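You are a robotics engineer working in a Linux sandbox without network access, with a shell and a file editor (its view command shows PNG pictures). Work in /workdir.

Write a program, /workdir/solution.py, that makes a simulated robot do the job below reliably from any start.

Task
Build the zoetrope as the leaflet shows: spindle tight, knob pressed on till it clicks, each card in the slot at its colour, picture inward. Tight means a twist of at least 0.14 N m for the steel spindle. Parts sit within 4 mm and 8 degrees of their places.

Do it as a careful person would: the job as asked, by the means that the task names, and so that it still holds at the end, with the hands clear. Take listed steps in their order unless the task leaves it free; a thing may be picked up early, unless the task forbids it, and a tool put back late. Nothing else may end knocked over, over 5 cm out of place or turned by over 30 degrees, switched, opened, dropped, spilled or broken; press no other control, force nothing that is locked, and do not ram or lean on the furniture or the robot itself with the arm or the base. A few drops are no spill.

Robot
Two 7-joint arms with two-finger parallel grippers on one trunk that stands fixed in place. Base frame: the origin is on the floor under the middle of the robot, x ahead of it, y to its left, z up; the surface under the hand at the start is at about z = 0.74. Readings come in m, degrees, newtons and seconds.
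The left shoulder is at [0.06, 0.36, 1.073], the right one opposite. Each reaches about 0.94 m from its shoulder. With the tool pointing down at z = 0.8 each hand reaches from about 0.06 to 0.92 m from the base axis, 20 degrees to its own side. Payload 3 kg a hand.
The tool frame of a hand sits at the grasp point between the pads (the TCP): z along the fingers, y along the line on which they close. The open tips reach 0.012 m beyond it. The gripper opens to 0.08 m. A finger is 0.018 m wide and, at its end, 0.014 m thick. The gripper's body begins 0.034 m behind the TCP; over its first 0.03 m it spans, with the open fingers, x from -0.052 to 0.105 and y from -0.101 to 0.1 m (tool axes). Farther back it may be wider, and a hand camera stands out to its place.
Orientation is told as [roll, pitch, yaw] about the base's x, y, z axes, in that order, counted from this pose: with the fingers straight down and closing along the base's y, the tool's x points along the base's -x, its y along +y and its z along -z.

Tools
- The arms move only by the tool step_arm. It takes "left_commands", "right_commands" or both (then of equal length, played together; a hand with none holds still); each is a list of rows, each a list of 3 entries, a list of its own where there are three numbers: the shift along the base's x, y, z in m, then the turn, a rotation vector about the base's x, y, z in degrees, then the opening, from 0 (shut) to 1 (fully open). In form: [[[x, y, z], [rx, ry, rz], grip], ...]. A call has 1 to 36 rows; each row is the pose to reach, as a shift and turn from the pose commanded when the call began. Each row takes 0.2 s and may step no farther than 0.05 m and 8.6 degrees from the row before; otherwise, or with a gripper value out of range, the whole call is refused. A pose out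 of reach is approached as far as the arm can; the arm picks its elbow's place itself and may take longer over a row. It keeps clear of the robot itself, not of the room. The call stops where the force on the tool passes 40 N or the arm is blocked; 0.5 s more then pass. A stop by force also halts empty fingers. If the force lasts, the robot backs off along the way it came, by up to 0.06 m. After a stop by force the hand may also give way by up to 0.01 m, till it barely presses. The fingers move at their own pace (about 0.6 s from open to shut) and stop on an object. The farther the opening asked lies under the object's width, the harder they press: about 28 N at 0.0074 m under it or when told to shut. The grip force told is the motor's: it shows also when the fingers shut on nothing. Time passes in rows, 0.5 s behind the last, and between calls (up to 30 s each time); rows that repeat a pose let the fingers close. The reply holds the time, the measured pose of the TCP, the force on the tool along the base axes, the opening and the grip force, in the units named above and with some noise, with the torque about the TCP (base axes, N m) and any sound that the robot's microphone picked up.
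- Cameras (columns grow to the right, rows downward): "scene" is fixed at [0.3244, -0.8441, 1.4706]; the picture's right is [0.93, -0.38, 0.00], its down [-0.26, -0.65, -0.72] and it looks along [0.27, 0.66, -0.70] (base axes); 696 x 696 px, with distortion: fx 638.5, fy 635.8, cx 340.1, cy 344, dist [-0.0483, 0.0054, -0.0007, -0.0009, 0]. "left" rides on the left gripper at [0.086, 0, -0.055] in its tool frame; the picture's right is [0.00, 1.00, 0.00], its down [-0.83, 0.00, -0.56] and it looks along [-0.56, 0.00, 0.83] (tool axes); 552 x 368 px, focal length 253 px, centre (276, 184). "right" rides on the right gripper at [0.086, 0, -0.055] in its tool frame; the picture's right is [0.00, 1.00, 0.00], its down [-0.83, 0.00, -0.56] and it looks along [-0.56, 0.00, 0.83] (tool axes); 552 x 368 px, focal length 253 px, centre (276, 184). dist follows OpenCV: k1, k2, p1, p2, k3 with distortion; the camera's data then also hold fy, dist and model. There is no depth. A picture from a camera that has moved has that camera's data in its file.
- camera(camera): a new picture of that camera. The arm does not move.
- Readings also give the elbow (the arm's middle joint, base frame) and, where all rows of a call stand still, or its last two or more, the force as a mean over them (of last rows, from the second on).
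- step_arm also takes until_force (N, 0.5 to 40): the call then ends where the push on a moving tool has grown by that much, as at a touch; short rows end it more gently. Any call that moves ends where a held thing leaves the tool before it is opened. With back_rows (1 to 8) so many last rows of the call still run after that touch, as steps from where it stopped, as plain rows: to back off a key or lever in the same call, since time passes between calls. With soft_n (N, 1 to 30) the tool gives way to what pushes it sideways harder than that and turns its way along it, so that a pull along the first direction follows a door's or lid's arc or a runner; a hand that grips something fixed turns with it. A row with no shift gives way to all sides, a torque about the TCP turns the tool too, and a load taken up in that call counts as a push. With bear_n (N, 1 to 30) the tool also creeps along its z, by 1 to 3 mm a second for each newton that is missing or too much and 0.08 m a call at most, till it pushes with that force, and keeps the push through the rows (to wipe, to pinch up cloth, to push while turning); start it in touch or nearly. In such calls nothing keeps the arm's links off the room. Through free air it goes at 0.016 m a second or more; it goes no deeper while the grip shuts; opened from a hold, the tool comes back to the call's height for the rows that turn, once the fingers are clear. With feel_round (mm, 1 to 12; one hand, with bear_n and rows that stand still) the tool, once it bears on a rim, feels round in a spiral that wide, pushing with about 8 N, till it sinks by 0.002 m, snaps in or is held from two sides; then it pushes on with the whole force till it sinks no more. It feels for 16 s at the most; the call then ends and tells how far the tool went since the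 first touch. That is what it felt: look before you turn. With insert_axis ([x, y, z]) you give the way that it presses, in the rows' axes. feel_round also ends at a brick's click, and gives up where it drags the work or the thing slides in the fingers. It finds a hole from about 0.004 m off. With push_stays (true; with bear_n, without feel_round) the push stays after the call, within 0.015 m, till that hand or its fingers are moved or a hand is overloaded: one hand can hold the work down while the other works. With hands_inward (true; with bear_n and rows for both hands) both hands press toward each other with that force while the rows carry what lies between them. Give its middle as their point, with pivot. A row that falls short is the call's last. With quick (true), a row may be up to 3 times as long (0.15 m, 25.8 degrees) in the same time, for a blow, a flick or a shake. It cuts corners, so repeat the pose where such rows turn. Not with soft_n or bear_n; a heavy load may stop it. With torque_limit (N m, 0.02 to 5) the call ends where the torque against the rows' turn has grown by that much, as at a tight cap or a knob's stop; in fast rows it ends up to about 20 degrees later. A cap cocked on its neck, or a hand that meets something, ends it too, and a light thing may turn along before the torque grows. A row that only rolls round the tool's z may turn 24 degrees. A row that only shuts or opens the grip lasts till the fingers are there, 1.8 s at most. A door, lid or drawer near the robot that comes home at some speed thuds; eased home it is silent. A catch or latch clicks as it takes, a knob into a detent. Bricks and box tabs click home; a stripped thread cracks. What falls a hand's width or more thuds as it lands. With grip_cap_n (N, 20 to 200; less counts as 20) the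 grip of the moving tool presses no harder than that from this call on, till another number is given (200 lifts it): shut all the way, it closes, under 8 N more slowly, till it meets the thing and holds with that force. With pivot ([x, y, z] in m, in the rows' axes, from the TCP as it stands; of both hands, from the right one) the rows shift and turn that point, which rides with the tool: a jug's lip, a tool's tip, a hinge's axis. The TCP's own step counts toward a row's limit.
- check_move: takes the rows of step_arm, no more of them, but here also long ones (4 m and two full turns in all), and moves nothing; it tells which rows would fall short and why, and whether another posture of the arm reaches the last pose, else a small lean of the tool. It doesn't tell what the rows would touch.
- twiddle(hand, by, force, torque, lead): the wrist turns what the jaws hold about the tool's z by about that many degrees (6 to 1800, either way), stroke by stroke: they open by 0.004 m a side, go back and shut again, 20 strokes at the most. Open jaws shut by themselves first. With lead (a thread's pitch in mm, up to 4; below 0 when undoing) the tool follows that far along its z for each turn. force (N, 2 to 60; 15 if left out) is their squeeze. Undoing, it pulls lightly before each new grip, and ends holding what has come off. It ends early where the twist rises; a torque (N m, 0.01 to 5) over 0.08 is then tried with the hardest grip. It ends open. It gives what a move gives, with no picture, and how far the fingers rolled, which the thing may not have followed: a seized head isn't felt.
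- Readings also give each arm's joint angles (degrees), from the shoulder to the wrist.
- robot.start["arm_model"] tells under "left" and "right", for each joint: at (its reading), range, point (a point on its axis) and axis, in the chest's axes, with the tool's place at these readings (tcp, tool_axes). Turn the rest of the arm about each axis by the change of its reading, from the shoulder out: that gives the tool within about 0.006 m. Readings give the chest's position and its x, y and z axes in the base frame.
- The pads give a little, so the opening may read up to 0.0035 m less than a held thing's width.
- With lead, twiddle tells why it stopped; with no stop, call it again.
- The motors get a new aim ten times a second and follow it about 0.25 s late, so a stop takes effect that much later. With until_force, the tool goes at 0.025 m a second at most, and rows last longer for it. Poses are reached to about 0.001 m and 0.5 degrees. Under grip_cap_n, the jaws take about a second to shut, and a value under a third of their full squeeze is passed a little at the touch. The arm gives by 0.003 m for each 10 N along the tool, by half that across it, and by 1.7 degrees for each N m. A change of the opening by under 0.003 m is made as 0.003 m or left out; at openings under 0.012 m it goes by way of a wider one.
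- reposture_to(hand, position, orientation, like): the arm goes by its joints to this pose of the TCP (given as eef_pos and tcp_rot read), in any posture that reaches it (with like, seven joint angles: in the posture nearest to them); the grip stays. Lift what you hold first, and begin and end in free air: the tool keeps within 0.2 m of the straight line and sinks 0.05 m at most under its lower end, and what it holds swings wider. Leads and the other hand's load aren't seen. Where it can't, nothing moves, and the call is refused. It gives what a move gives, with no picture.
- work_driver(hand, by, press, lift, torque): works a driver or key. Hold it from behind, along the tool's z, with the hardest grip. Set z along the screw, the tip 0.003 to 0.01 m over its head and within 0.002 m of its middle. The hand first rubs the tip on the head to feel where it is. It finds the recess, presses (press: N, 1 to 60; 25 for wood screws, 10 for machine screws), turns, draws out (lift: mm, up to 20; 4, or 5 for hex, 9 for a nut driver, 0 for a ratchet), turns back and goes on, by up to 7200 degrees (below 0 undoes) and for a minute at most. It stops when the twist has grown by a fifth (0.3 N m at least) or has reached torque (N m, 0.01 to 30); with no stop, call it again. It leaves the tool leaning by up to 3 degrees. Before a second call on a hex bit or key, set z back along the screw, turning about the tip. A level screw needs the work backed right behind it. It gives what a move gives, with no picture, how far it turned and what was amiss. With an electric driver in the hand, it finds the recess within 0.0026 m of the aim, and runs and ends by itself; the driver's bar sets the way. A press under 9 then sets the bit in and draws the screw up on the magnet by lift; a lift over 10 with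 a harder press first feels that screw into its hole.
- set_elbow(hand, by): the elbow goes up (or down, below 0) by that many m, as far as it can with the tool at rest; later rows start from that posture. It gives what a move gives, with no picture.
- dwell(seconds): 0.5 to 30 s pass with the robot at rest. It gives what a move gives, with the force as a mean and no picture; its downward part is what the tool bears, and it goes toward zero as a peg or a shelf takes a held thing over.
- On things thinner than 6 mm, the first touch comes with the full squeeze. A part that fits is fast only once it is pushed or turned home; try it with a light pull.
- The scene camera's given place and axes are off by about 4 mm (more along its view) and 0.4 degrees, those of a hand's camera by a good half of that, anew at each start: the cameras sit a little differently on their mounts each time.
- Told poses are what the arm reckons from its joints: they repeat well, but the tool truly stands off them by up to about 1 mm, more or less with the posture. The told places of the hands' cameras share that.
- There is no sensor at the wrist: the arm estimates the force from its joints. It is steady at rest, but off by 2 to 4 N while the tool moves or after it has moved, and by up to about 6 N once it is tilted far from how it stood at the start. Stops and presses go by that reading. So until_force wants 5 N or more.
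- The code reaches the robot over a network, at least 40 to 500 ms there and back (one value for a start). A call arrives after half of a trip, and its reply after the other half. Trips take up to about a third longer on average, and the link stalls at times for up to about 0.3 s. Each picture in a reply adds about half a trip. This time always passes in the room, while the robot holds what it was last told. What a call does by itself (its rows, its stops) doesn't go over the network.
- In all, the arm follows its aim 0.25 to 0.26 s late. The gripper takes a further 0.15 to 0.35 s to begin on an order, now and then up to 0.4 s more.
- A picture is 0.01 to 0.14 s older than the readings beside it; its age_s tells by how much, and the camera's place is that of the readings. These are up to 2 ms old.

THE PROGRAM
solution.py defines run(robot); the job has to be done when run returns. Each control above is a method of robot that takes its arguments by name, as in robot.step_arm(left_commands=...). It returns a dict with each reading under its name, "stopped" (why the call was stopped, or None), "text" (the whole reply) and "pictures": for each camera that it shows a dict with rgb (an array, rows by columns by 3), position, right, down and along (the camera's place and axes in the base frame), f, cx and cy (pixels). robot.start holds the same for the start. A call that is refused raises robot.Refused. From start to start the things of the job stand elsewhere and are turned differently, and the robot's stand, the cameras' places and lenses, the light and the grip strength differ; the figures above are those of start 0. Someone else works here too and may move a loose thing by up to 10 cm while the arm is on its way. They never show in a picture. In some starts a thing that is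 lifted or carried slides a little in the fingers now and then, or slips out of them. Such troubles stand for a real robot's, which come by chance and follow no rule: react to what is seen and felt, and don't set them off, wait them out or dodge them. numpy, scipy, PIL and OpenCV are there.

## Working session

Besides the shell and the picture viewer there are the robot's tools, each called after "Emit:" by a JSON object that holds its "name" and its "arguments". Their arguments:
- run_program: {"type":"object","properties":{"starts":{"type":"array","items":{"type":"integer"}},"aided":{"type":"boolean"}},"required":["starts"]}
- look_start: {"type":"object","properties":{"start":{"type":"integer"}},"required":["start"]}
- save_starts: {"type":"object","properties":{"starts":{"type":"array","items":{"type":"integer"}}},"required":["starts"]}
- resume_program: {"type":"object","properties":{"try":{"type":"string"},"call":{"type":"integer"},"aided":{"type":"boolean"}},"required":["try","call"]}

Start 0 reads:
t: 0.0
left_eef_pos: [0.4845, 0.3338, 1.0061]
left_tcp_rot: [0.0, 0.0, 0.1]
left_contact_force: [0.0, 0.0, 0.0]
left_ft_torque: [0.0, 0.0, 0.0]
left_width: 0.08
left_grasp_force: 0.0
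left_joint angles: [-0.7, -16.1, 4.2, 146.5, 1.5, 49.5, 2.4]
left_elbow: [0.0509, 0.354, 1.399]
right_eef_pos: [0.5758, -0.1928, 1.0466]
right_tcp_rot: [0.1, -0.1, 0.0]
right_contact_force: [0.0, 0.0, 0.0]
right_ft_torque: [0.0, 0.0, 0.0]
right_width: 0.08
right_grasp_force: 0.1
right_joint angles: [13.7, 0.5, 4.2, 121.8, 0.0, 57.7, 18.0]
right_elbow: [0.141, -0.3339, 1.388]
chest position: [-0.0002, -0.0001, 1.0731]
chest axes: [[1.0, 0.0004, 0.0], [-0.0004, 1.0, 0.0], [0.0, 0.0, 1.0]]
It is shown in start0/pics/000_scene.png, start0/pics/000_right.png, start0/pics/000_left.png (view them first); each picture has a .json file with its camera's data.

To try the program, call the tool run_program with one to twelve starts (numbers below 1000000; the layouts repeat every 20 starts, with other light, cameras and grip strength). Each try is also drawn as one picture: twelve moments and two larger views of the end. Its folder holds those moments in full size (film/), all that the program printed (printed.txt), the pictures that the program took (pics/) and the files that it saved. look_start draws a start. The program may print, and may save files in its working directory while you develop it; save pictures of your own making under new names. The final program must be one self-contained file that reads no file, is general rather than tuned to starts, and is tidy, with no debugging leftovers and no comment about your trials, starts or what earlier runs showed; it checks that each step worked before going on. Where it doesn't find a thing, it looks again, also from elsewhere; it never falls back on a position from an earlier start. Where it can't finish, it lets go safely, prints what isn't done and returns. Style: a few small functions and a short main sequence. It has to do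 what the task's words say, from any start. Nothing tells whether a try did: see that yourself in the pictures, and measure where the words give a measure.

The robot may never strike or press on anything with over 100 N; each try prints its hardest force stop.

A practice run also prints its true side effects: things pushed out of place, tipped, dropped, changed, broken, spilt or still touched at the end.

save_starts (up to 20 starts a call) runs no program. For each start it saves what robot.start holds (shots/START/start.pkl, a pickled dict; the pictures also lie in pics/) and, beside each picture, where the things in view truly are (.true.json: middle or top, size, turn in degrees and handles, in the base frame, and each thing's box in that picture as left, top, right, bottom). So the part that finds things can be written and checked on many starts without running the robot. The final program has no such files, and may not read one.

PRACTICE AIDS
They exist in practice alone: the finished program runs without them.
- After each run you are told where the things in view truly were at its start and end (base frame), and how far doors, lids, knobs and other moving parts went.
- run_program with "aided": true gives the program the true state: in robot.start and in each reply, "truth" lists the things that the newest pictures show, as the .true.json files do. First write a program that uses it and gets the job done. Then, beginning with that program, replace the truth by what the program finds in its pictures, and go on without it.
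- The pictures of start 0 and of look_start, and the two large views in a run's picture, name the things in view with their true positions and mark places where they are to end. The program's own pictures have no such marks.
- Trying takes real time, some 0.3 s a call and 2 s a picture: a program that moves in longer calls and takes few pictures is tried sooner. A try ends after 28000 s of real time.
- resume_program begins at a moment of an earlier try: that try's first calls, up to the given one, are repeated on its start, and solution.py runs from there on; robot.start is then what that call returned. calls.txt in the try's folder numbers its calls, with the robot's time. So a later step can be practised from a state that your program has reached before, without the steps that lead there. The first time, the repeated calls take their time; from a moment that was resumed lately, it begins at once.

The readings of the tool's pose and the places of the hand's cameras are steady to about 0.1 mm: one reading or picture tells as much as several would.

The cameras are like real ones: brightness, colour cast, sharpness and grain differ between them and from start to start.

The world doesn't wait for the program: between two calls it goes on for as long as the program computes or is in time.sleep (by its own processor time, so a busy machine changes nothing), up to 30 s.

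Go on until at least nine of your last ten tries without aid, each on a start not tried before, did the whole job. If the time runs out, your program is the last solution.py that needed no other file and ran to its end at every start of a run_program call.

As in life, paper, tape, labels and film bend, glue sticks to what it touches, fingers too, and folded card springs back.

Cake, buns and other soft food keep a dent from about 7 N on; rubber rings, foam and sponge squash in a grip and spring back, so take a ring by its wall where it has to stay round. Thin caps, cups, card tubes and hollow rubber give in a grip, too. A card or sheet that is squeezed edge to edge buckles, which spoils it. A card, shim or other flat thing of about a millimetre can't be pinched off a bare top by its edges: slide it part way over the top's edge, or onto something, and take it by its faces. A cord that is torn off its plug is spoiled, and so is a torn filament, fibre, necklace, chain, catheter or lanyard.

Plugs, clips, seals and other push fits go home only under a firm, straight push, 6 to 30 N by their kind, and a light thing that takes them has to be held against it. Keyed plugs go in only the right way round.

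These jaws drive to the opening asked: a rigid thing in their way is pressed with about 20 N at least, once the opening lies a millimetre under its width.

```bash
cd /workdir; ls -laR . | head -50; cat start0/pics/*.json; nproc; free -g; python3 -V
```

```text
.:
total 16
drwxr-xr-x  4 agent agent 4096 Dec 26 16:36 .
drwxr-xr-x 22 root  root  4096 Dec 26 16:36 ..
drwxr-xr-x  2 agent agent 4096 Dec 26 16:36 pics
drwxr-xr-x  3 agent agent 4096 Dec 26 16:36 start0

./pics:
total 8
drwxr-xr-x 2 agent agent 4096 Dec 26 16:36 .
drwxr-xr-x 4 agent agent 4096 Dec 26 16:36 ..

./start0:
total 12
drwxr-xr-x 3 agent agent 4096 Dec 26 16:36 .
drwxr-xr-x 4 agent agent 4096 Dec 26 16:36 ..
drwxr-xr-x 2 agent agent 4096 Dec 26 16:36 pics

./start0/pics:
total 1228
drwxr-xr-x 2 agent agent   4096 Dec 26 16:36 .
drwxr-xr-x 3 agent agent   4096 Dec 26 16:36 ..
-rw-r--r-- 1 agent agent    197 Jan  1  1970 000_left.json
-rw-r--r-- 1 agent agent 300577 Jan  1  1970 000_left.png
-rw-r--r-- 1 agent agent    196 Jan  1  1970 000_right.json
-rw-r--r-- 1 agent agent 290520 Jan  1  1970 000_right.png
-rw-r--r-- 1 agent agent    277 Jan  1  1970 000_scene.json
-rw-r--r-- 1 agent agent 641093 Jan  1  1970 000_scene.png
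{"position": [0.3998, 0.3351, 1.0606], "right": [-0.0026, 1.0, -0.0018], "down": [0.8266, 0.0033, 0.5628], "along": [0.5628, -0.0001, -0.8266], "f": 253.3, "cx": 276.0, "cy": 184.0, "age_s": 0.042}{"position": [0.4901, -0.1927, 1.1008], "right": [-0.0012, 1.0, -0.0001], "down": [0.8264, 0.001, 0.5631], "along": [0.5631, 0.0006, -0.8264], "f": 253.3, "cx": 276.0, "cy": 184.0, "age_s": 0.042}{"position": [0.3244, -0.8441, 1.4706], "right": [0.9263, -0.3769, 0.0], "down": [-0.2627, -0.6456, -0.717], "along": [0.2702, 0.6641, -0.697], "f": 638.5, "cx": 340.1, "cy": 344.0, "fy": 635.8, "dist": [-0.0483, 0.0054, -0.0007, -0.0009, 0], "model": "radial", "age_s": 0.023}2
               total        used        free      shared  buff/cache   available
Mem:               3           0           3           0           0           3
Swap:              0           0           0
Python 3.13.15
```

View /workdir/start0/pics/000_scene.png

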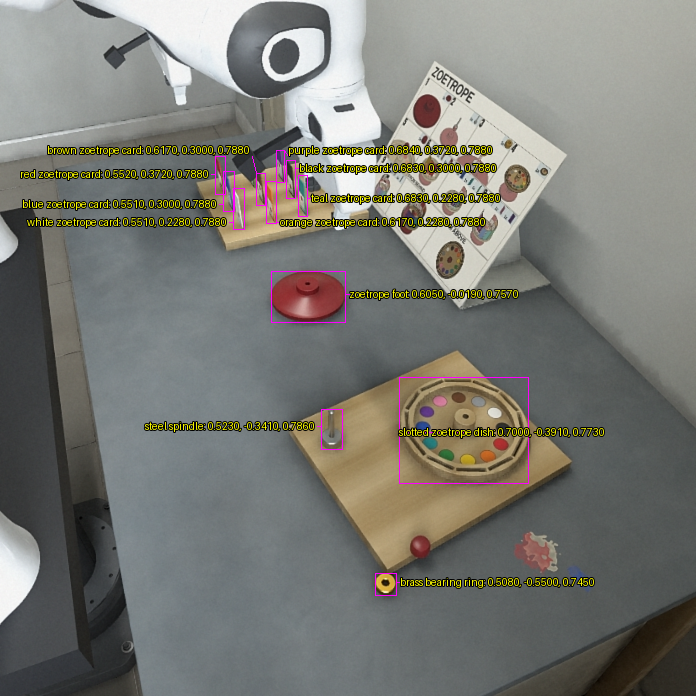

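View /workdir/start0/pics/000_right.png

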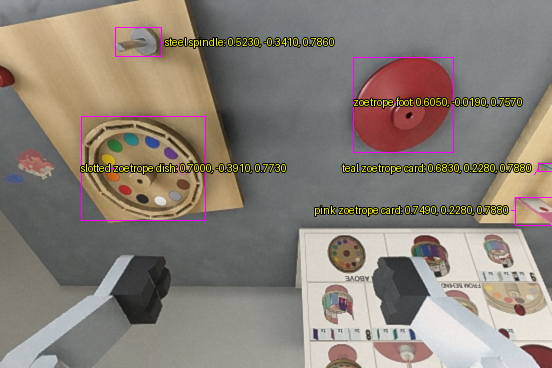

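View /workdir/start0/pics/000_left.png

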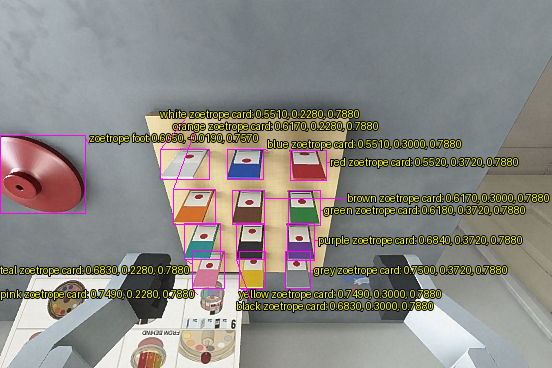

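Emit:
{"name": "save_starts", "arguments": {"starts": [0,1,2,3,4,5,6,7,8,9,10,11,12,13,14,15,16,17,18,19]}}

```text
shots/0: start.pkl, pics/000_scene.true.json, pics/000_right.true.json, pics/000_left.true.json
shots/1: start.pkl, pics/000_scene.true.json, pics/000_right.true.json, pics/000_left.true.json
shots/2: start.pkl, pics/000_scene.true.json, pics/000_right.true.json, pics/000_left.true.json
shots/3: start.pkl, pics/000_scene.true.json, pics/000_right.true.json, pics/000_left.true.json
shots/4: start.pkl, pics/000_scene.true.json, pics/000_right.true.json, pics/000_left.true.json
shots/5: start.pkl, pics/000_scene.true.json, pics/000_right.true.json, pics/000_left.true.json
shots/6: start.pkl, pics/000_scene.true.json, pics/000_right.true.json, pics/000_left.true.json
shots/7: start.pkl, pics/000_scene.true.json, pics/000_right.true.json, pics/000_left.true.json
shots/8: start.pkl, pics/000_scene.true.json, pics/000_right.true.json, pics/000_left.true.json
shots/9: start.pkl, pics/000_scene.true.json, pics/000_right.true.json, pics/000_left.true.json
shots/10: start.pkl, pics/000_scene.true.json, pics/000_right.true.json, pics/000_left.true.json
shots/11: start.pkl, pics/000_scene.true.json, pics/000_right.true.json, pics/000_left.true.json
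shots/12: start.pkl, pics/000_scene.true.json, pics/000_right.true.json, pics/000_left.true.json
shots/13: start.pkl, pics/000_scene.true.json, pics/000_right.true.json, pics/000_left.true.json
shots/14: start.pkl, pics/000_scene.true.json, pics/000_right.true.json, pics/000_left.true.json
shots/15: start.pkl, pics/000_scene.true.json, pics/000_right.true.json, pics/000_left.true.json
shots/16: start.pkl, pics/000_scene.true.json, pics/000_right.true.json, pics/000_left.true.json
shots/17: start.pkl, pics/000_scene.true.json, pics/000_right.true.json, pics/000_left.true.json
shots/18: start.pkl, pics/000_scene.true.json, pics/000_right.true.json, pics/000_left.true.json
shots/19: start.pkl, pics/000_scene.true.json, pics/000_right.true.json, pics/000_left.true.json
```

```bash
cd /workdir; ls shots/0/pics; for f in shots/0/pics/*.true.json; do echo $f; cat $f; echo; done; python3 -c "
import pickle
d=pickle.load(open('shots/0/start.pkl','rb'))
for k,v in d.items():
    if k!='pictures': print(k,':',v)
for k,v in d['pictures'].items(): print(k,{a:(b if a!='rgb' else b.shape) for a,b in v.items()})
"; pip list 2>/dev/null
```

```text
000_left.json
000_left.png
000_left.true.json
000_right.json
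000_right.png
000_right.true.json
000_scene.json
000_scene.png
000_scene.true.json
shots/0/pics/000_left.true.json
{"time_s": 0.0, "things": [{"name": "zoetrope foot", "centre": [0.605, -0.019, 0.757], "size": [0.13, 0.13, 0.034], "yaw": -18.0, "tilt": 0, "foot_top_z": [0.74, 0.774], "box": [0, 135, 85, 213]}, {"name": "brass bearing ring", "centre": [0.508, -0.55, 0.745], "size": [0.024, 0.024, 0.01], "yaw": 93.0, "tilt": 0, "foot_top_z": [0.74, 0.75]}, {"name": "red zoetrope card", "centre": [0.552, 0.372, 0.788], "size": [0.036, 0.002, 0.084], "yaw": -90.0, "tilt": 2, "foot_top_z": [0.746, 0.83], "box": [290, 150, 326, 180]}, {"name": "orange zoetrope card", "centre": [0.617, 0.228, 0.788], "size": [0.036, 0.002, 0.084], "yaw": -90.0, "tilt": 2, "foot_top_z": [0.746, 0.83], "box": [173, 189, 215, 224]}, {"name": "yellow zoetrope card", "centre": [0.749, 0.3, 0.788], "size": [0.036, 0.002, 0.084], "yaw": -90.0, "tilt": 2, "foot_top_z": [0.746, 0.83], "box": [239, 251, 265, 288]}, {"name": "green zoetrope card", "centre": [0.618, 0.372, 0.788], "size": [0.036, 0.002, 0.084], "yaw": -90.0, "tilt": 2, "foot_top_z": [0.746, 0.83], "box": [288, 190, 320, 225]}, {"name": "teal zoetrope card", "centre": [0.683, 0.228, 0.788], "size": [0.036, 0.002, 0.084], "yaw": -90.0, "tilt": 2, "foot_top_z": [0.746, 0.83], "box": [184, 223, 220, 259]}, {"name": "blue zoetrope card", "centre": [0.551, 0.3, 0.788], "size": [0.036, 0.002, 0.084], "yaw": -90.0, "tilt": 2, "foot_top_z": [0.746, 0.83], "box": [227, 149, 263, 179]}, {"name": "purple zoetrope card", "centre": [0.684, 0.372, 0.788], "size": [0.036, 0.002, 0.084], "yaw": -90.0, "tilt": 2, "foot_top_z": [0.746, 0.83], "box": [287, 223, 314, 260]}, {"name": "pink zoetrope card", "centre": [0.749, 0.228, 0.788], "size": [0.036, 0.002,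 0.084], "yaw": -90.0, "tilt": 2, "foot_top_z": [0.746, 0.83], "box": [192, 251, 224, 288]}, {"name": "brown zoetrope card", "centre": [0.617, 0.3, 0.788], "size": [0.036, 0.002, 0.084], "yaw": -90.0, "tilt": 2, "foot_top_z": [0.746, 0.83], "box": [232, 190, 264, 224]}, {"name": "grey zoetrope card", "centre": [0.75, 0.372, 0.788], "size": [0.036, 0.002, 0.084], "yaw": -90.0, "tilt": 2, "foot_top_z": [0.746, 0.83], "box": [285, 251, 310, 288]}, {"name": "white zoetrope card", "centre": [0.551, 0.228, 0.788], "size": [0.036, 0.002, 0.084], "yaw": -90.0, "tilt": 2, "foot_top_z": [0.746, 0.83], "box": [160, 149, 209, 179]}, {"name": "black zoetrope card", "centre": [0.683, 0.3, 0.788], "size": [0.036, 0.002, 0.084], "yaw": -90.0, "tilt": 2, "foot_top_z": [0.746, 0.83], "box": [236, 223, 264, 259]}, {"name": "slotted zoetrope dish", "centre": [0.7, -0.391, 0.773], "size": [0.176, 0.176, 0.03], "yaw": -143.0, "tilt": 0, "foot_top_z": [0.758, 0.788]}, {"name": "steel spindle", "centre": [0.523, -0.341, 0.786], "size": [0.028, 0.028, 0.076], "yaw": -81.0, "tilt": 0, "foot_top_z": [0.748, 0.824]}]}
shots/0/pics/000_right.true.json
{"time_s": 0.0, "things": [{"name": "zoetrope foot", "centre": [0.605, -0.019, 0.757], "size": [0.13, 0.13, 0.034], "yaw": -18.0, "tilt": 0, "foot_top_z": [0.74, 0.774], "box": [353, 57, 453, 152]}, {"name": "brass bearing ring", "centre": [0.508, -0.55, 0.745], "size": [0.024, 0.024, 0.01], "yaw": 93.0, "tilt": 0, "foot_top_z": [0.74, 0.75]}, {"name": "red zoetrope card", "centre": [0.552, 0.372, 0.788], "size": [0.036, 0.002, 0.084], "yaw": -90.0, "tilt": 2, "foot_top_z": [0.746, 0.83]}, {"name": "orange zoetrope card", "centre": [0.617, 0.228, 0.788], "size": [0.036, 0.002, 0.084], "yaw": -90.0, "tilt": 2, "foot_top_z": [0.746, 0.83]}, {"name": "yellow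 zoetrope card", "centre": [0.749, 0.3, 0.788], "size": [0.036, 0.002, 0.084], "yaw": -90.0, "tilt": 2, "foot_top_z": [0.746, 0.83]}, {"name": "green zoetrope card", "centre": [0.618, 0.372, 0.788], "size": [0.036, 0.002, 0.084], "yaw": -90.0, "tilt": 2, "foot_top_z": [0.746, 0.83]}, {"name": "teal zoetrope card", "centre": [0.683, 0.228, 0.788], "size": [0.036, 0.002, 0.084], "yaw": -90.0, "tilt": 2, "foot_top_z": [0.746, 0.83], "box": [538, 163, 552, 171]}, {"name": "blue zoetrope card", "centre": [0.551, 0.3, 0.788], "size": [0.036, 0.002, 0.084], "yaw": -90.0, "tilt": 2, "foot_top_z": [0.746, 0.83]}, {"name": "purple zoetrope card", "centre": [0.684, 0.372, 0.788], "size": [0.036, 0.002, 0.084], "yaw": -90.0, "tilt": 2, "foot_top_z": [0.746, 0.83]}, {"name": "pink zoetrope card", "centre": [0.749, 0.228, 0.788], "size": [0.036, 0.002, 0.084], "yaw": -90.0, "tilt": 2, "foot_top_z": [0.746, 0.83], "box": [515, 197, 552, 225]}, {"name": "brown zoetrope card", "centre": [0.617, 0.3, 0.788], "size": [0.036, 0.002, 0.084], "yaw": -90.0, "tilt": 2, "foot_top_z": [0.746, 0.83]}, {"name": "grey zoetrope card", "centre": [0.75, 0.372, 0.788], "size": [0.036, 0.002, 0.084], "yaw": -90.0, "tilt": 2, "foot_top_z": [0.746, 0.83]}, {"name": "white zoetrope card", "centre": [0.551, 0.228, 0.788], "size": [0.036, 0.002, 0.084], "yaw": -90.0, "tilt": 2, "foot_top_z": [0.746, 0.83]}, {"name": "black zoetrope card", "centre": [0.683, 0.3, 0.788], "size": [0.036, 0.002, 0.084], "yaw": -90.0, "tilt": 2, "foot_top_z": [0.746, 0.83]}, {"name": "slotted zoetrope dish", "centre": [0.7, -0.391, 0.773], "size": [0.176, 0.176, 0.03], "yaw": -143.0, "tilt": 0, "foot_top_z": [0.758, 0.788], "box": [81, 116, 205, 220]}, {"name": "steel spindle", "centre": [0.523, -0.341, 0.786], "size": [0.028, 0.028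, 0.076], "yaw": -81.0, "tilt": 0, "foot_top_z": [0.748, 0.824], "box": [115, 27, 161, 56]}]}
shots/0/pics/000_scene.true.json
{"time_s": 0.0, "things": [{"name": "zoetrope foot", "centre": [0.605, -0.019, 0.757], "size": [0.13, 0.13, 0.034], "yaw": -18.0, "tilt": 0, "foot_top_z": [0.74, 0.774], "box": [271, 271, 345, 322]}, {"name": "brass bearing ring", "centre": [0.508, -0.55, 0.745], "size": [0.024, 0.024, 0.01], "yaw": 93.0, "tilt": 0, "foot_top_z": [0.74, 0.75], "box": [375, 573, 396, 595]}, {"name": "red zoetrope card", "centre": [0.552, 0.372, 0.788], "size": [0.036, 0.002, 0.084], "yaw": -90.0, "tilt": 2, "foot_top_z": [0.746, 0.83], "box": [215, 156, 225, 194]}, {"name": "orange zoetrope card", "centre": [0.617, 0.228, 0.788], "size": [0.036, 0.002, 0.084], "yaw": -90.0, "tilt": 2, "foot_top_z": [0.746, 0.83], "box": [266, 181, 276, 223]}, {"name": "yellow zoetrope card", "centre": [0.749, 0.3, 0.788], "size": [0.036, 0.002, 0.084], "yaw": -90.0, "tilt": 2, "foot_top_z": [0.746, 0.83]}, {"name": "green zoetrope card", "centre": [0.618, 0.372, 0.788], "size": [0.036, 0.002, 0.084], "yaw": -90.0, "tilt": 2, "foot_top_z": [0.746, 0.83]}, {"name": "teal zoetrope card", "centre": [0.683, 0.228, 0.788], "size": [0.036, 0.002, 0.084], "yaw": -90.0, "tilt": 2, "foot_top_z": [0.746, 0.83], "box": [298, 175, 307, 216]}, {"name": "blue zoetrope card", "centre": [0.551, 0.3, 0.788], "size": [0.036, 0.002, 0.084], "yaw": -90.0, "tilt": 2, "foot_top_z": [0.746, 0.83], "box": [223, 171, 234, 211]}, {"name": "purple zoetrope card", "centre": [0.684, 0.372, 0.788], "size": [0.036, 0.002, 0.084], "yaw": -90.0, "tilt": 2, "foot_top_z": [0.746, 0.83], "box": [276, 150, 284, 182]}, {"name": "pink zoetrope card", "centre": [0.749, 0.228, 0.788], "size": [0.036, 0.002, 0.084], "yaw":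 -90.0, "tilt": 2, "foot_top_z": [0.746, 0.83]}, {"name": "brown zoetrope card", "centre": [0.617, 0.3, 0.788], "size": [0.036, 0.002, 0.084], "yaw": -90.0, "tilt": 2, "foot_top_z": [0.746, 0.83], "box": [256, 173, 265, 205]}, {"name": "grey zoetrope card", "centre": [0.75, 0.372, 0.788], "size": [0.036, 0.002, 0.084], "yaw": -90.0, "tilt": 2, "foot_top_z": [0.746, 0.83]}, {"name": "white zoetrope card", "centre": [0.551, 0.228, 0.788], "size": [0.036, 0.002, 0.084], "yaw": -90.0, "tilt": 2, "foot_top_z": [0.746, 0.83], "box": [233, 188, 244, 229]}, {"name": "black zoetrope card", "centre": [0.683, 0.3, 0.788], "size": [0.036, 0.002, 0.084], "yaw": -90.0, "tilt": 2, "foot_top_z": [0.746, 0.83], "box": [286, 160, 295, 198]}, {"name": "slotted zoetrope dish", "centre": [0.7, -0.391, 0.773], "size": [0.176, 0.176, 0.03], "yaw": -143.0, "tilt": 0, "foot_top_z": [0.758, 0.788], "box": [399, 377, 528, 483]}, {"name": "steel spindle", "centre": [0.523, -0.341, 0.786], "size": [0.028, 0.028, 0.076], "yaw": -81.0, "tilt": 0, "foot_top_z": [0.748, 0.824], "box": [321, 409, 342, 449]}]}
stopped : None
text : t: 0.0
left_eef_pos: [0.4845, 0.3338, 1.0061]
left_tcp_rot: [0.0, 0.0, 0.1]
left_contact_force: [0.0, 0.0, 0.0]
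left_ft_torque: [0.0, 0.0, 0.0]
left_width: 0.08
left_grasp_force: 0.0
left_joint angles: [-0.7, -16.1, 4.2, 146.5, 1.5, 49.5, 2.4]
left_elbow: [0.0509, 0.354, 1.399]
right_eef_pos: [0.5758, -0.1928, 1.0466]
right_tcp_rot: [0.1, -0.1, 0.0]
right_contact_force: [0.0, 0.0, 0.0]
right_ft_torque: [0.0, 0.0, 0.0]
right_width: 0.08
right_grasp_force: 0.1
right_joint angles: [13.7, 0.5, 4.2, 121.8, 0.0, 57.7, 18.0]
right_elbow: [0.141, -0.3339, 1.388]
chest position: [-0.0002, -0.0001, 1.0731]
chest axes: [[1.0, 0.0004, 0.0], [-0.0004, 1.0, 0.0], [0.0, 0.0, 1.0]]
t : 0.0
left_eef_pos : [0.4845, 0.3338, 1.0061]
left_tcp_rot : [0.0, 0.0, 0.1]
left_contact_force : [0.0, 0.0, 0.0]
left_ft_torque : [0.0, 0.0, 0.0]
left_width : 0.08
left_grasp_force : 0.0
left_joint angles : [-0.7, -16.1, 4.2, 146.5, 1.5, 49.5, 2.4]
left_elbow : [0.0509, 0.354, 1.399]
right_eef_pos : [0.5758, -0.1928, 1.0466]
right_tcp_rot : [0.1, -0.1, 0.0]
right_contact_force : [0.0, 0.0, 0.0]
right_ft_torque : [0.0, 0.0, 0.0]
right_width : 0.08
right_grasp_force : 0.1
right_joint angles : [13.7, 0.5, 4.2, 121.8, 0.0, 57.7, 18.0]
right_elbow : [0.141, -0.3339, 1.388]
chest position : [-0.0002, -0.0001, 1.0731]
chest axes : [[1.0, 0.0004, 0.0], [-0.0004, 1.0, 0.0], [0.0, 0.0, 1.0]]
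arm_model : {'left': {'at': [-0.7, -16.13, 4.22, 146.54, 1.55, 49.53, 2.41], 'range': [[-164.0, 164.0], [-99.0, 99.0], [-164.0, 164.0], [6.0, 174.0], [-164.0, 164.0], [-33.0, 179.0], [-209.0, 119.0]], 'point': [[0.06, 0.36, 0.0], [0.06, 0.36, 0.0], [-0.0278, 0.3589, 0.3036], [0.0513, 0.3538, 0.3264], [0.3967, 0.3374, 0.1401], [0.3967, 0.3374, 0.1401], [0.4846, 0.3338, 0.0331]], 'axis': [[0.0, 0.0, -1.0], [-0.0121, 0.9999, 0.0], [0.2778, 0.0034, -0.9606], [0.0585, 0.9981, 0.0204], [-0.7604, 0.0313, 0.6487], [0.041, 0.9992, -0.0001], [-0.0004, 0.0002, 1.0]], 'slides': [False, False, False, False, False, False, False], 'tcp': [0.4847, 0.3338, -0.0669], 'tool_axes': [[-1.0, -0.001, -0.0004], [-0.001, 1.0, -0.0002], [0.0004, -0.0002, -1.0]]}, 'right': {'at': [13.74, 0.46, 4.19, 121.8, 0.01, 57.66, 17.97], 'range': [[-164.0, 164.0], [-99.0, 99.0], [-164.0, 164.0], [6.0, 174.0], [-164.0, 164.0], [-33.0, 179.0], [-209.0, 119.0]], 'point': [[0.06, -0.36, 0.0], [0.06, -0.36, 0.0], [0.0624, -0.3594, 0.316], [0.1409, -0.334, 0.3153], [0.4918, -0.2204, 0.1801], [0.4918, -0.2204, 0.1801], [0.5756, -0.1932, 0.0733]], 'axis': [[0.0, 0.0, 1.0], [-0.2375, 0.9714, 0.0], [0.0077, 0.0019, 1.0], [-0.3078, 0.9515, 0.0006], [0.8045, 0.2606, -0.5337], [-0.3076, 0.9515, 0.0008], [0.0011, 0.0012, -1.0]], 'slides': [False, False, False, False, False, False, False], 'tcp': [0.5757, -0.1931, -0.0267], 'tool_axes': [[-1.0, 0.0009, -0.0011], [0.0009, 1.0, 0.0012], [0.0011, 0.0012, -1.0]]}}
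scene {'position': array([ 0.3244, -0.8441,  1.4706]), 'right': array([ 0.9263, -0.3769,  0.    ]), 'down': array([-0.2627, -0.6456, -0.717 ]), 'along': array([ 0.2702,  0.6641, -0.697 ]), 'f': 638.5, 'cx': 340.1, 'cy': 344.0, 'fy': 635.8, 'dist': array([-0.0483,  0.0054, -0.0007, -0.0009,  0.    ]), 'model': 'radial', 'age_s': 0.023, 'rgb': (696, 696, 3)}
right {'position': array([ 0.4901, -0.1927,  1.1008]), 'right': array([-1.2e-03,  1.0e+00, -1.0e-04]), 'down': array([0.8264, 0.001 , 0.5631]), 'along': array([ 5.631e-01,  6.000e-04, -8.264e-01]), 'f': 253.3, 'cx': 276.0, 'cy': 184.0, 'age_s': 0.042, 'rgb': (368, 552, 3)}
left {'position': array([0.3998, 0.3351, 1.0606]), 'right': array([-0.0026,  1.    , -0.0018]), 'down': array([0.8266, 0.0033, 0.5628]), 'along': array([ 5.628e-01, -1.000e-04, -8.266e-01]), 'f': 253.3, 'cx': 276.0, 'cy': 184.0, 'age_s': 0.042, 'rgb': (368, 552, 3)}
```

```bash
cd /workdir; mkdir -p v; python3 -c "
import pickle, numpy as np, cv2, json
from PIL import Image
ims=[];
for s in range(20):
    d=pickle.load(open(f'shots/{s}/start.pkl','rb'))
    ims.append(d['pictures']['scene']['rgb'])
    print(s,d['left_eef_pos'],d['right_eef_pos'],d['left_tcp_rot'],d['right_tcp_rot'],d['chest position'],np.round(d['pictures']['scene']['position'],2))
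    T={}
    for c in ['scene','left','right']:
        for t in json.load(open(f'shots/{s}/pics/000_{c}.true.json'))['things']: T[t['name']]=t
    for n,t in T.items():
        if 'card' not in n: print('   ',n,t['centre'],t['size'],t['yaw'],t['foot_top_z'])
    cs=[t for n,t in T.items() if 'card' in n]
    print('    cards',len(cs),np.round(np.mean([t['centre'] for t in cs],0),3),cs[0]['size'],[t['yaw'] for t in cs],[t['tilt'] for t in cs])
for k in range(5):
    a=ims[4*k:4*k+4]
    Image.fromarray(np.vstack([np.hstack(a[:2]),np.hstack(a[2:])])).save(f'v/sc{k}.png')
"
```

```text
0 [0.4845, 0.3338, 1.0061] [0.5758, -0.1928, 1.0466] [0.0, 0.0, 0.1] [0.1, -0.1, 0.0] [-0.0002, -0.0001, 1.0731] [ 0.32 -0.84  1.47]
    zoetrope foot [0.605, -0.019, 0.757] [0.13, 0.13, 0.034] -18.0 [0.74, 0.774]
    brass bearing ring [0.508, -0.55, 0.745] [0.024, 0.024, 0.01] 93.0 [0.74, 0.75]
    slotted zoetrope dish [0.7, -0.391, 0.773] [0.176, 0.176, 0.03] -143.0 [0.758, 0.788]
    steel spindle [0.523, -0.341, 0.786] [0.028, 0.028, 0.076] -81.0 [0.748, 0.824]
    cards 12 [0.65  0.3   0.788] [0.036, 0.002, 0.084] [-90.0, -90.0, -90.0, -90.0, -90.0, -90.0, -90.0, -90.0, -90.0, -90.0, -90.0, -90.0] [2, 2, 2, 2, 2, 2, 2, 2, 2, 2, 2, 2]
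1 [0.482, 0.3975, 0.9973] [0.6127, -0.1531, 1.0206] [0.0, -0.1, 0.0] [0.0, 0.0, 0.0] [-0.0001, -0.0001, 1.073] [ 0.19 -0.74  1.39]
    zoetrope foot [0.659, -0.01, 0.757] [0.13, 0.13, 0.034] -41.0 [0.74, 0.774]
    brass bearing ring [0.525, -0.258, 0.763] [0.024, 0.024, 0.01] -75.0 [0.758, 0.768]
    slotted zoetrope dish [0.657, -0.335, 0.773] [0.176, 0.176, 0.03] 0.0 [0.758, 0.788]
    steel spindle [0.526, -0.148, 0.751] [0.028, 0.028, 0.076] -24.0 [0.728, 0.774]
    cards 12 [0.616 0.364 0.788] [0.036, 0.002, 0.084] [-89.0, -89.0, -89.0, -89.0, -89.0, -89.0, -89.0, -89.0, -89.0, -89.0, -89.0, -89.0] [2, 2, 2, 2, 2, 2, 2, 2, 2, 2, 2, 2]
2 [0.4734, 0.4087, 1.0754] [0.6319, -0.1348, 0.9825] [0.0, 0.1, -0.1] [0.0, 0.0, 0.0] [0.0001, 0.0001, 1.073] [ 0.34 -0.84  1.48]
    zoetrope foot [0.578, 0.03, 0.757] [0.13, 0.13, 0.034] 92.0 [0.74, 0.774]
    brass bearing ring [0.501, -0.237, 0.763] [0.024, 0.024, 0.01] 30.0 [0.758, 0.768]
    slotted zoetrope dish [0.687, -0.39, 0.773] [0.176, 0.176, 0.03] -18.0 [0.758, 0.788]
    steel spindle [0.546, -0.167, 0.758] [0.028, 0.028, 0.076] 98.0 [0.736, 0.779]
    cards 12 [0.624 0.38  0.788] [0.036, 0.002, 0.084] [-99.0, -99.0, -99.0, -99.0, -99.0, -99.0, -99.0, -99.0, -99.0, -99.0, -99.0, -99.0] [2, 2, 2, 2, 2, 2, 2, 2, 2, 2, 2, 2]
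3 [0.3452, 0.6681, 1.0076] [0.5219, -0.1439, 1.0344] [0.0, 0.0, 0.0] [0.0, 0.0, 0.0] [0.0, 0.0001, 1.0729] [ 0.35 -0.04  2.  ]
    zoetrope foot [0.658, -0.058, 0.757] [0.13, 0.13, 0.034] -113.0 [0.74, 0.774]
    brass bearing ring [0.527, -0.386, 0.763] [0.024, 0.024, 0.01] -100.0 [0.758, 0.768]
    slotted zoetrope dish [0.702, -0.289, 0.773] [0.176, 0.176, 0.03] 72.0 [0.758, 0.788]
    steel spindle [0.53, -0.264, 0.761] [0.028, 0.028, 0.076] 99.0 [0.735, 0.788]
    cards 12 [0.674 0.247 0.788] [0.036, 0.002, 0.084] [-83.0, -83.0, -83.0, -83.0, -83.0, -83.0, -83.0, -83.0, -83.0, -83.0, -83.0, -83.0] [2, 2, 2, 2, 2, 2, 2, 2, 2, 2, 2, 2]
4 [0.4853, 0.342, 1.0572] [0.5264, -0.1579, 0.9933] [0.0, 0.0, 0.0] [0.0, -0.1, 0.0] [-0.0001, -0.0001, 1.073] [ 0.24 -0.69  1.98]
    zoetrope foot [0.651, -0.027, 0.757] [0.13, 0.13, 0.034] -175.0 [0.74, 0.774]
    brass bearing ring [0.609, -0.154, 0.752] [0.024, 0.024, 0.01] 171.0 [0.738, 0.766]
    slotted zoetrope dish [0.693, -0.303, 0.773] [0.176, 0.176, 0.03] -106.0 [0.758, 0.788]
    steel spindle [0.541, -0.136, 0.758] [0.028, 0.028, 0.076] 90.0 [0.733, 0.782]
    cards 12 [0.612 0.295 0.788] [0.036, 0.002, 0.084] [-84.0, -84.0, -84.0, -84.0, -84.0, -84.0, -84.0, -84.0, -84.0, -84.0, -84.0, -84.0] [2, 2, 2, 2, 2, 2, 2, 2, 2, 2, 2, 2]
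5 [0.5442, 0.3176, 0.9831] [0.6152, -0.2149, 1.0701] [0.0, 0.0, 0.0] [0.0, 0.0, 0.1] [-0.0001, 0.0001, 1.0729] [ 0.02 -0.75  1.42]
    zoetrope foot [0.668, -0.032, 0.757] [0.13, 0.13, 0.034] -171.0 [0.74, 0.774]
    brass bearing ring [0.702, -0.328, 0.763] [0.024, 0.024, 0.01] 107.0 [0.758, 0.768]
    slotted zoetrope dish [0.626, -0.459, 0.773] [0.176, 0.176, 0.03] -110.0 [0.758, 0.788]
    steel spindle [0.55, -0.288, 0.786] [0.028, 0.028, 0.076] -119.0 [0.748, 0.824]
    cards 12 [0.618 0.252 0.788] [0.036, 0.002, 0.084] [-94.0, -94.0, -94.0, -94.0, -94.0, -94.0, -94.0, -94.0, -94.0, -94.0, -94.0, -94.0] [2, 2, 2, 2, 2, 2, 2, 2, 2, 2, 2, 2]
6 [0.4849, 0.2065, 1.0362] [0.5247, -0.161, 0.9939] [0.0, 0.1, -0.1] [0.0, 0.0, 0.0] [-0.0001, 0.0, 1.0729] [0.07 0.94 1.59]
    zoetrope foot [0.686, -0.082, 0.757] [0.13, 0.13, 0.034] -35.0 [0.74, 0.774]
    brass bearing ring [0.697, -0.372, 0.763] [0.024, 0.024, 0.01] 33.0 [0.758, 0.768]
    slotted zoetrope dish [0.649, -0.499, 0.773] [0.176, 0.176, 0.03] 67.0 [0.758, 0.788]
    steel spindle [0.488, -0.338, 0.786] [0.028, 0.028, 0.076] -106.0 [0.748, 0.824]
    cards 12 [0.628 0.261 0.788] [0.036, 0.002, 0.084] [-81.0, -81.0, -81.0, -81.0, -81.0, -81.0, -81.0, -81.0, -81.0, -81.0, -81.0, -81.0] [2, 2, 2, 2, 2, 2, 2, 2, 2, 2, 2, 2]
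7 [0.6068, 0.2996, 0.9954] [0.5016, -0.1747, 1.0578] [0.1, 0.0, -0.1] [0.0, -0.1, -0.1] [-0.0, 0.0001, 1.073] [-0.04 -0.86  1.76]
    zoetrope foot [0.619, -0.112, 0.757] [0.13, 0.13, 0.034] -87.0 [0.74, 0.774]
    brass bearing ring [0.52, -0.357, 0.763] [0.024, 0.024, 0.01] -127.0 [0.758, 0.768]
    slotted zoetrope dish [0.721, -0.32, 0.773] [0.176, 0.176, 0.03] -89.0 [0.758, 0.788]
    steel spindle [0.51, -0.253, 0.751] [0.028, 0.028, 0.076] -28.0 [0.728, 0.774]
    cards 12 [0.606 0.24  0.788] [0.036, 0.002, 0.084] [-93.0, -93.0, -93.0, -93.0, -93.0, -93.0, -93.0, -93.0, -93.0, -93.0, -93.0, -93.0] [2, 2, 2, 2, 2, 2, 2, 2, 2, 2, 2, 2]
8 [0.5242, 0.3528, 1.041] [0.5457, -0.1013, 1.0879] [0.0, 0.1, 0.1] [0.0, 0.0, 0.0] [-0.0, -0.0, 1.0731] [ 0.21 -0.78  1.52]
    zoetrope foot [0.635, 0.064, 0.757] [0.13, 0.13, 0.034] -48.0 [0.74, 0.774]
    brass bearing ring [0.503, -0.194, 0.763] [0.024, 0.024, 0.01] -103.0 [0.758, 0.768]
    slotted zoetrope dish [0.73, -0.376, 0.773] [0.176, 0.176, 0.03] 32.0 [0.758, 0.788]
    steel spindle [0.522, -0.244, 0.786] [0.028, 0.028, 0.076] -99.0 [0.748, 0.824]
    cards 12 [0.636 0.345 0.788] [0.036, 0.002, 0.084] [-100.0, -100.0, -100.0, -100.0, -100.0, -100.0, -100.0, -100.0, -100.0, -100.0, -100.0, -100.0] [2, 2, 2, 2, 2, 2, 2, 2, 2, 2, 2, 2]
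9 [0.5398, 0.362, 1.0572] [0.4804, -0.0684, 1.0012] [0.0, 0.0, 0.0] [0.0, 0.0, 0.0] [-0.0002, 0.0001, 1.073] [ 0.42 -0.12  1.81]
    zoetrope foot [0.644, 0.07, 0.757] [0.13, 0.13, 0.034] -85.0 [0.74, 0.774]
    brass bearing ring [0.721, -0.144, 0.763] [0.024, 0.024, 0.01] 94.0 [0.758, 0.768]
    slotted zoetrope dish [0.654, -0.259, 0.773] [0.176, 0.176, 0.03] -89.0 [0.758, 0.788]
    steel spindle [0.521, -0.106, 0.751] [0.028, 0.028, 0.076] -32.0 [0.724, 0.777]
    cards 12 [0.618 0.379 0.788] [0.036, 0.002, 0.084] [-81.0, -81.0, -81.0, -81.0, -81.0, -81.0, -81.0, -81.0, -81.0, -81.0, -81.0, -81.0] [2, 2, 2, 2, 2, 2, 2, 2, 2, 2, 2, 2]
10 [0.5403, 0.4084, 1.0165] [0.6284, -0.2024, 1.0592] [0.0, 0.0, 0.1] [0.0, 0.0, 0.1] [0.0001, 0.0001, 1.0731] [ 0.29 -0.75  1.38]
    zoetrope foot [0.726, 0.037, 0.757] [0.13, 0.13, 0.034] 54.0 [0.74, 0.774]
    brass bearing ring [0.487, -0.411, 0.752] [0.024, 0.024, 0.01] -90.0 [0.735, 0.768]
    slotted zoetrope dish [0.662, -0.259, 0.773] [0.176, 0.176, 0.03] 89.0 [0.758, 0.788]
    steel spindle [0.532, -0.292, 0.786] [0.028, 0.028, 0.076] -89.0 [0.748, 0.824]
    cards 12 [0.699 0.33  0.788] [0.036, 0.002, 0.084] [-91.0, -91.0, -91.0, -91.0, -91.0, -91.0, -91.0, -91.0, -91.0, -91.0, -91.0, -91.0] [2, 2, 2, 2, 2, 2, 2, 2, 2, 2, 2, 2]
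11 [0.6355, 0.2872, 1.0238] [0.5195, -0.2319, 1.0751] [0.0, 0.0, 0.0] [0.0, 0.0, 0.1] [-0.0, 0.0001, 1.073] [-0.07 -1.1   1.58]
    zoetrope foot [0.681, -0.129, 0.757] [0.13, 0.13, 0.034] 122.0 [0.74, 0.774]
    brass bearing ring [0.547, -0.281, 0.763] [0.024, 0.024, 0.01] 138.0 [0.758, 0.768]
    slotted zoetrope dish [0.741, -0.453, 0.773] [0.176, 0.176, 0.03] -53.0 [0.758, 0.788]
    steel spindle [0.542, -0.326, 0.786] [0.028, 0.028, 0.076] -93.0 [0.748, 0.824]
    cards 12 [0.661 0.233 0.788] [0.036, 0.002, 0.084] [-98.0, -98.0, -98.0, -98.0, -98.0, -98.0, -98.0, -98.0, -98.0, -98.0, -98.0, -98.0] [2, 2, 2, 2, 2, 2, 2, 2, 2, 2, 2, 2]
12 [0.5418, 0.4209, 0.9877] [0.5164, -0.0932, 0.9932] [0.0, 0.0, 0.1] [0.0, 0.0, 0.0] [0.0001, -0.0002, 1.073] [-0.   -0.61  1.37]
    zoetrope foot [0.567, 0.014, 0.757] [0.13, 0.13, 0.034] 155.0 [0.74, 0.774]
    brass bearing ring [0.438, -0.396, 0.763] [0.024, 0.024, 0.01] -16.0 [0.758, 0.768]
    slotted zoetrope dish [0.697, -0.282, 0.773] [0.176, 0.176, 0.03] -6.0 [0.758, 0.788]
    steel spindle [0.525, -0.237, 0.786] [0.028, 0.028, 0.076] -107.0 [0.748, 0.824]
    cards 12 [0.606 0.292 0.788] [0.036, 0.002, 0.084] [-91.0, -91.0, -91.0, -91.0, -91.0, -91.0, -91.0, -91.0, -91.0, -91.0, -91.0, -91.0] [2, 2, 2, 2, 2, 2, 2, 2, 2, 2, 2, 2]
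13 [0.5703, 0.2862, 1.0468] [0.6174, -0.195, 1.0439] [0.0, 0.0, 0.0] [0.0, 0.0, 0.1] [0.0, -0.0001, 1.0732] [ 0.34 -0.17  1.84]
    zoetrope foot [0.596, 0.009, 0.757] [0.13, 0.13, 0.034] 24.0 [0.74, 0.774]
    brass bearing ring [0.752, -0.396, 0.763] [0.024, 0.024, 0.01] -40.0 [0.758, 0.768]
    slotted zoetrope dish [0.662, -0.281, 0.773] [0.176, 0.176, 0.03] 165.0 [0.758, 0.788]
    steel spindle [0.532, -0.286, 0.786] [0.028, 0.028, 0.076] -106.0 [0.748, 0.824]
    cards 12 [0.605 0.29  0.788] [0.036, 0.002, 0.084] [-94.0, -94.0, -94.0, -94.0, -94.0, -94.0, -94.0, -94.0, -94.0, -94.0, -94.0, -94.0] [2, 2, 2, 2, 2, 2, 2, 2, 2, 2, 2, 2]
14 [0.6162, 0.3121, 1.0043] [0.5382, -0.1938, 0.9855] [0.0, 0.0, 0.0] [0.0, 0.0, 0.0] [-0.0001, 0.0001, 1.073] [ 0.17 -0.95  1.44]
    zoetrope foot [0.593, -0.072, 0.757] [0.13, 0.13, 0.034] -38.0 [0.74, 0.774]
    brass bearing ring [0.556, -0.321, 0.752] [0.024, 0.024, 0.01] -14.0 [0.736, 0.769]
    slotted zoetrope dish [0.703, -0.531, 0.773] [0.176, 0.176, 0.03] 21.0 [0.758, 0.788]
    steel spindle [0.535, -0.378, 0.786] [0.028, 0.028, 0.076] -105.0 [0.748, 0.824]
    cards 12 [0.624 0.184 0.788] [0.036, 0.002, 0.084] [-98.0, -98.0, -98.0, -98.0, -98.0, -98.0, -98.0, -98.0, -98.0, -98.0, -98.0, -98.0] [2, 2, 2, 2, 2, 2, 2, 2, 2, 2, 2, 2]
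15 [0.4836, 0.3551, 0.9939] [0.5461, -0.1303, 1.0708] [0.0, 0.0, 0.0] [0.1, -0.1, 0.1] [-0.0001, -0.0001, 1.073] [ 0.33 -0.87  1.3 ]
    zoetrope foot [0.698, -0.007, 0.757] [0.13, 0.13, 0.034] -137.0 [0.74, 0.774]
    brass bearing ring [0.45, -0.473, 0.745] [0.024, 0.024, 0.01] -159.0 [0.74, 0.75]
    slotted zoetrope dish [0.665, -0.289, 0.773] [0.176, 0.176, 0.03] 75.0 [0.758, 0.788]
    steel spindle [0.488, -0.254, 0.786] [0.028, 0.028, 0.076] -89.0 [0.748, 0.824]
    cards 12 [0.643 0.36  0.788] [0.036, 0.002, 0.084] [-84.0, -84.0, -84.0, -84.0, -84.0, -84.0, -84.0, -84.0, -84.0, -84.0, -84.0, -84.0] [2, 2, 2, 2, 2, 2, 2, 2, 2, 2, 2, 2]
16 [0.4822, 0.3161, 0.9961] [0.4826, -0.0483, 0.9912] [0.0, 0.0, 0.0] [0.0, 0.0, 0.1] [-0.0, 0.0001, 1.0731] [ 0.37 -0.34  1.84]
    zoetrope foot [0.622, 0.034, 0.757] [0.13, 0.13, 0.034] 25.0 [0.74, 0.774]
    brass bearing ring [0.557, -0.344, 0.763] [0.024, 0.024, 0.01] 132.0 [0.758, 0.768]
    slotted zoetrope dish [0.681, -0.376, 0.773] [0.176, 0.176, 0.03] 67.0 [0.758, 0.788]
    steel spindle [0.529, -0.205, 0.786] [0.028, 0.028, 0.076] -108.0 [0.748, 0.824]
    cards 12 [0.643 0.344 0.788] [0.036, 0.002, 0.084] [-84.0, -84.0, -84.0, -84.0, -84.0, -84.0, -84.0, -84.0, -84.0, -84.0, -84.0, -84.0] [2, 2, 2, 2, 2, 2, 2, 2, 2, 2, 2, 2]
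17 [0.4486, 0.3373, 0.9907] [0.5577, -0.1084, 1.0716] [0.0, 0.0, 0.0] [0.0, -0.1, 0.2] [0.0001, 0.0001, 1.0729] [ 0.16 -0.68  1.47]
    zoetrope foot [0.672, 0.056, 0.757] [0.13, 0.13, 0.034] -1.0 [0.74, 0.774]
    brass bearing ring [0.588, -0.419, 0.763] [0.024, 0.024, 0.01] -44.0 [0.758, 0.768]
    slotted zoetrope dish [0.722, -0.308, 0.773] [0.176, 0.176, 0.03] -3.0 [0.758, 0.788]
    steel spindle [0.571, -0.166, 0.76] [0.028, 0.028, 0.076] 101.0 [0.735, 0.786]
    cards 12 [0.623 0.354 0.788] [0.036, 0.002, 0.084] [-109.0, -109.0, -109.0, -109.0, -109.0, -109.0, -109.0, -109.0, -109.0, -109.0, -109.0, -109.0] [2, 2, 2, 2, 2, 2, 2, 2, 2, 2, 2, 2]
18 [0.4796, 0.3422, 1.0042] [0.4082, -0.0453, 1.0776] [0.0, 0.0, 0.0] [0.0, -0.1, 0.0] [0.0001, 0.0, 1.0731] [ 0.38 -0.64  1.64]
    zoetrope foot [0.793, -0.007, 0.757] [0.13, 0.13, 0.034] -127.0 [0.74, 0.774]
    brass bearing ring [0.63, -0.166, 0.763] [0.024, 0.024, 0.01] 93.0 [0.758, 0.768]
    slotted zoetrope dish [0.777, -0.334, 0.773] [0.176, 0.176, 0.03] -119.0 [0.758, 0.788]
    steel spindle [0.581, -0.212, 0.786] [0.028, 0.028, 0.076] -97.0 [0.748, 0.824]
    cards 12 [0.711 0.372 0.788] [0.036, 0.002, 0.084] [-96.0, -96.0, -96.0, -96.0, -96.0, -96.0, -96.0, -96.0, -96.0, -96.0, -96.0, -96.0] [2, 2, 2, 2, 2, 2, 2, 2, 2, 2, 2, 2]
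19 [0.5412, 0.403, 1.036] [0.5478, -0.1498, 1.0086] [0.0, 0.0, 0.1] [0.1, -0.1, 0.1] [0.0001, -0.0, 1.0731] [ 0.4  -0.07  1.83]
    zoetrope foot [0.586, 0.007, 0.757] [0.13, 0.13, 0.034] 94.0 [0.74, 0.774]
    brass bearing ring [0.528, -0.361, 0.763] [0.024, 0.024, 0.01] 22.0 [0.758, 0.768]
    slotted zoetrope dish [0.668, -0.173, 0.773] [0.176, 0.176, 0.03] -2.0 [0.758, 0.788]
    steel spindle [0.505, -0.22, 0.786] [0.028, 0.028, 0.076] -76.0 [0.748, 0.824]
    cards 12 [0.644 0.327 0.788] [0.036, 0.002, 0.084] [-91.0, -91.0, -91.0, -91.0, -91.0, -91.0, -91.0, -91.0, -91.0, -91.0, -91.0, -91.0] [2, 2, 2, 2, 2, 2, 2, 2, 2, 2, 2, 2]
```

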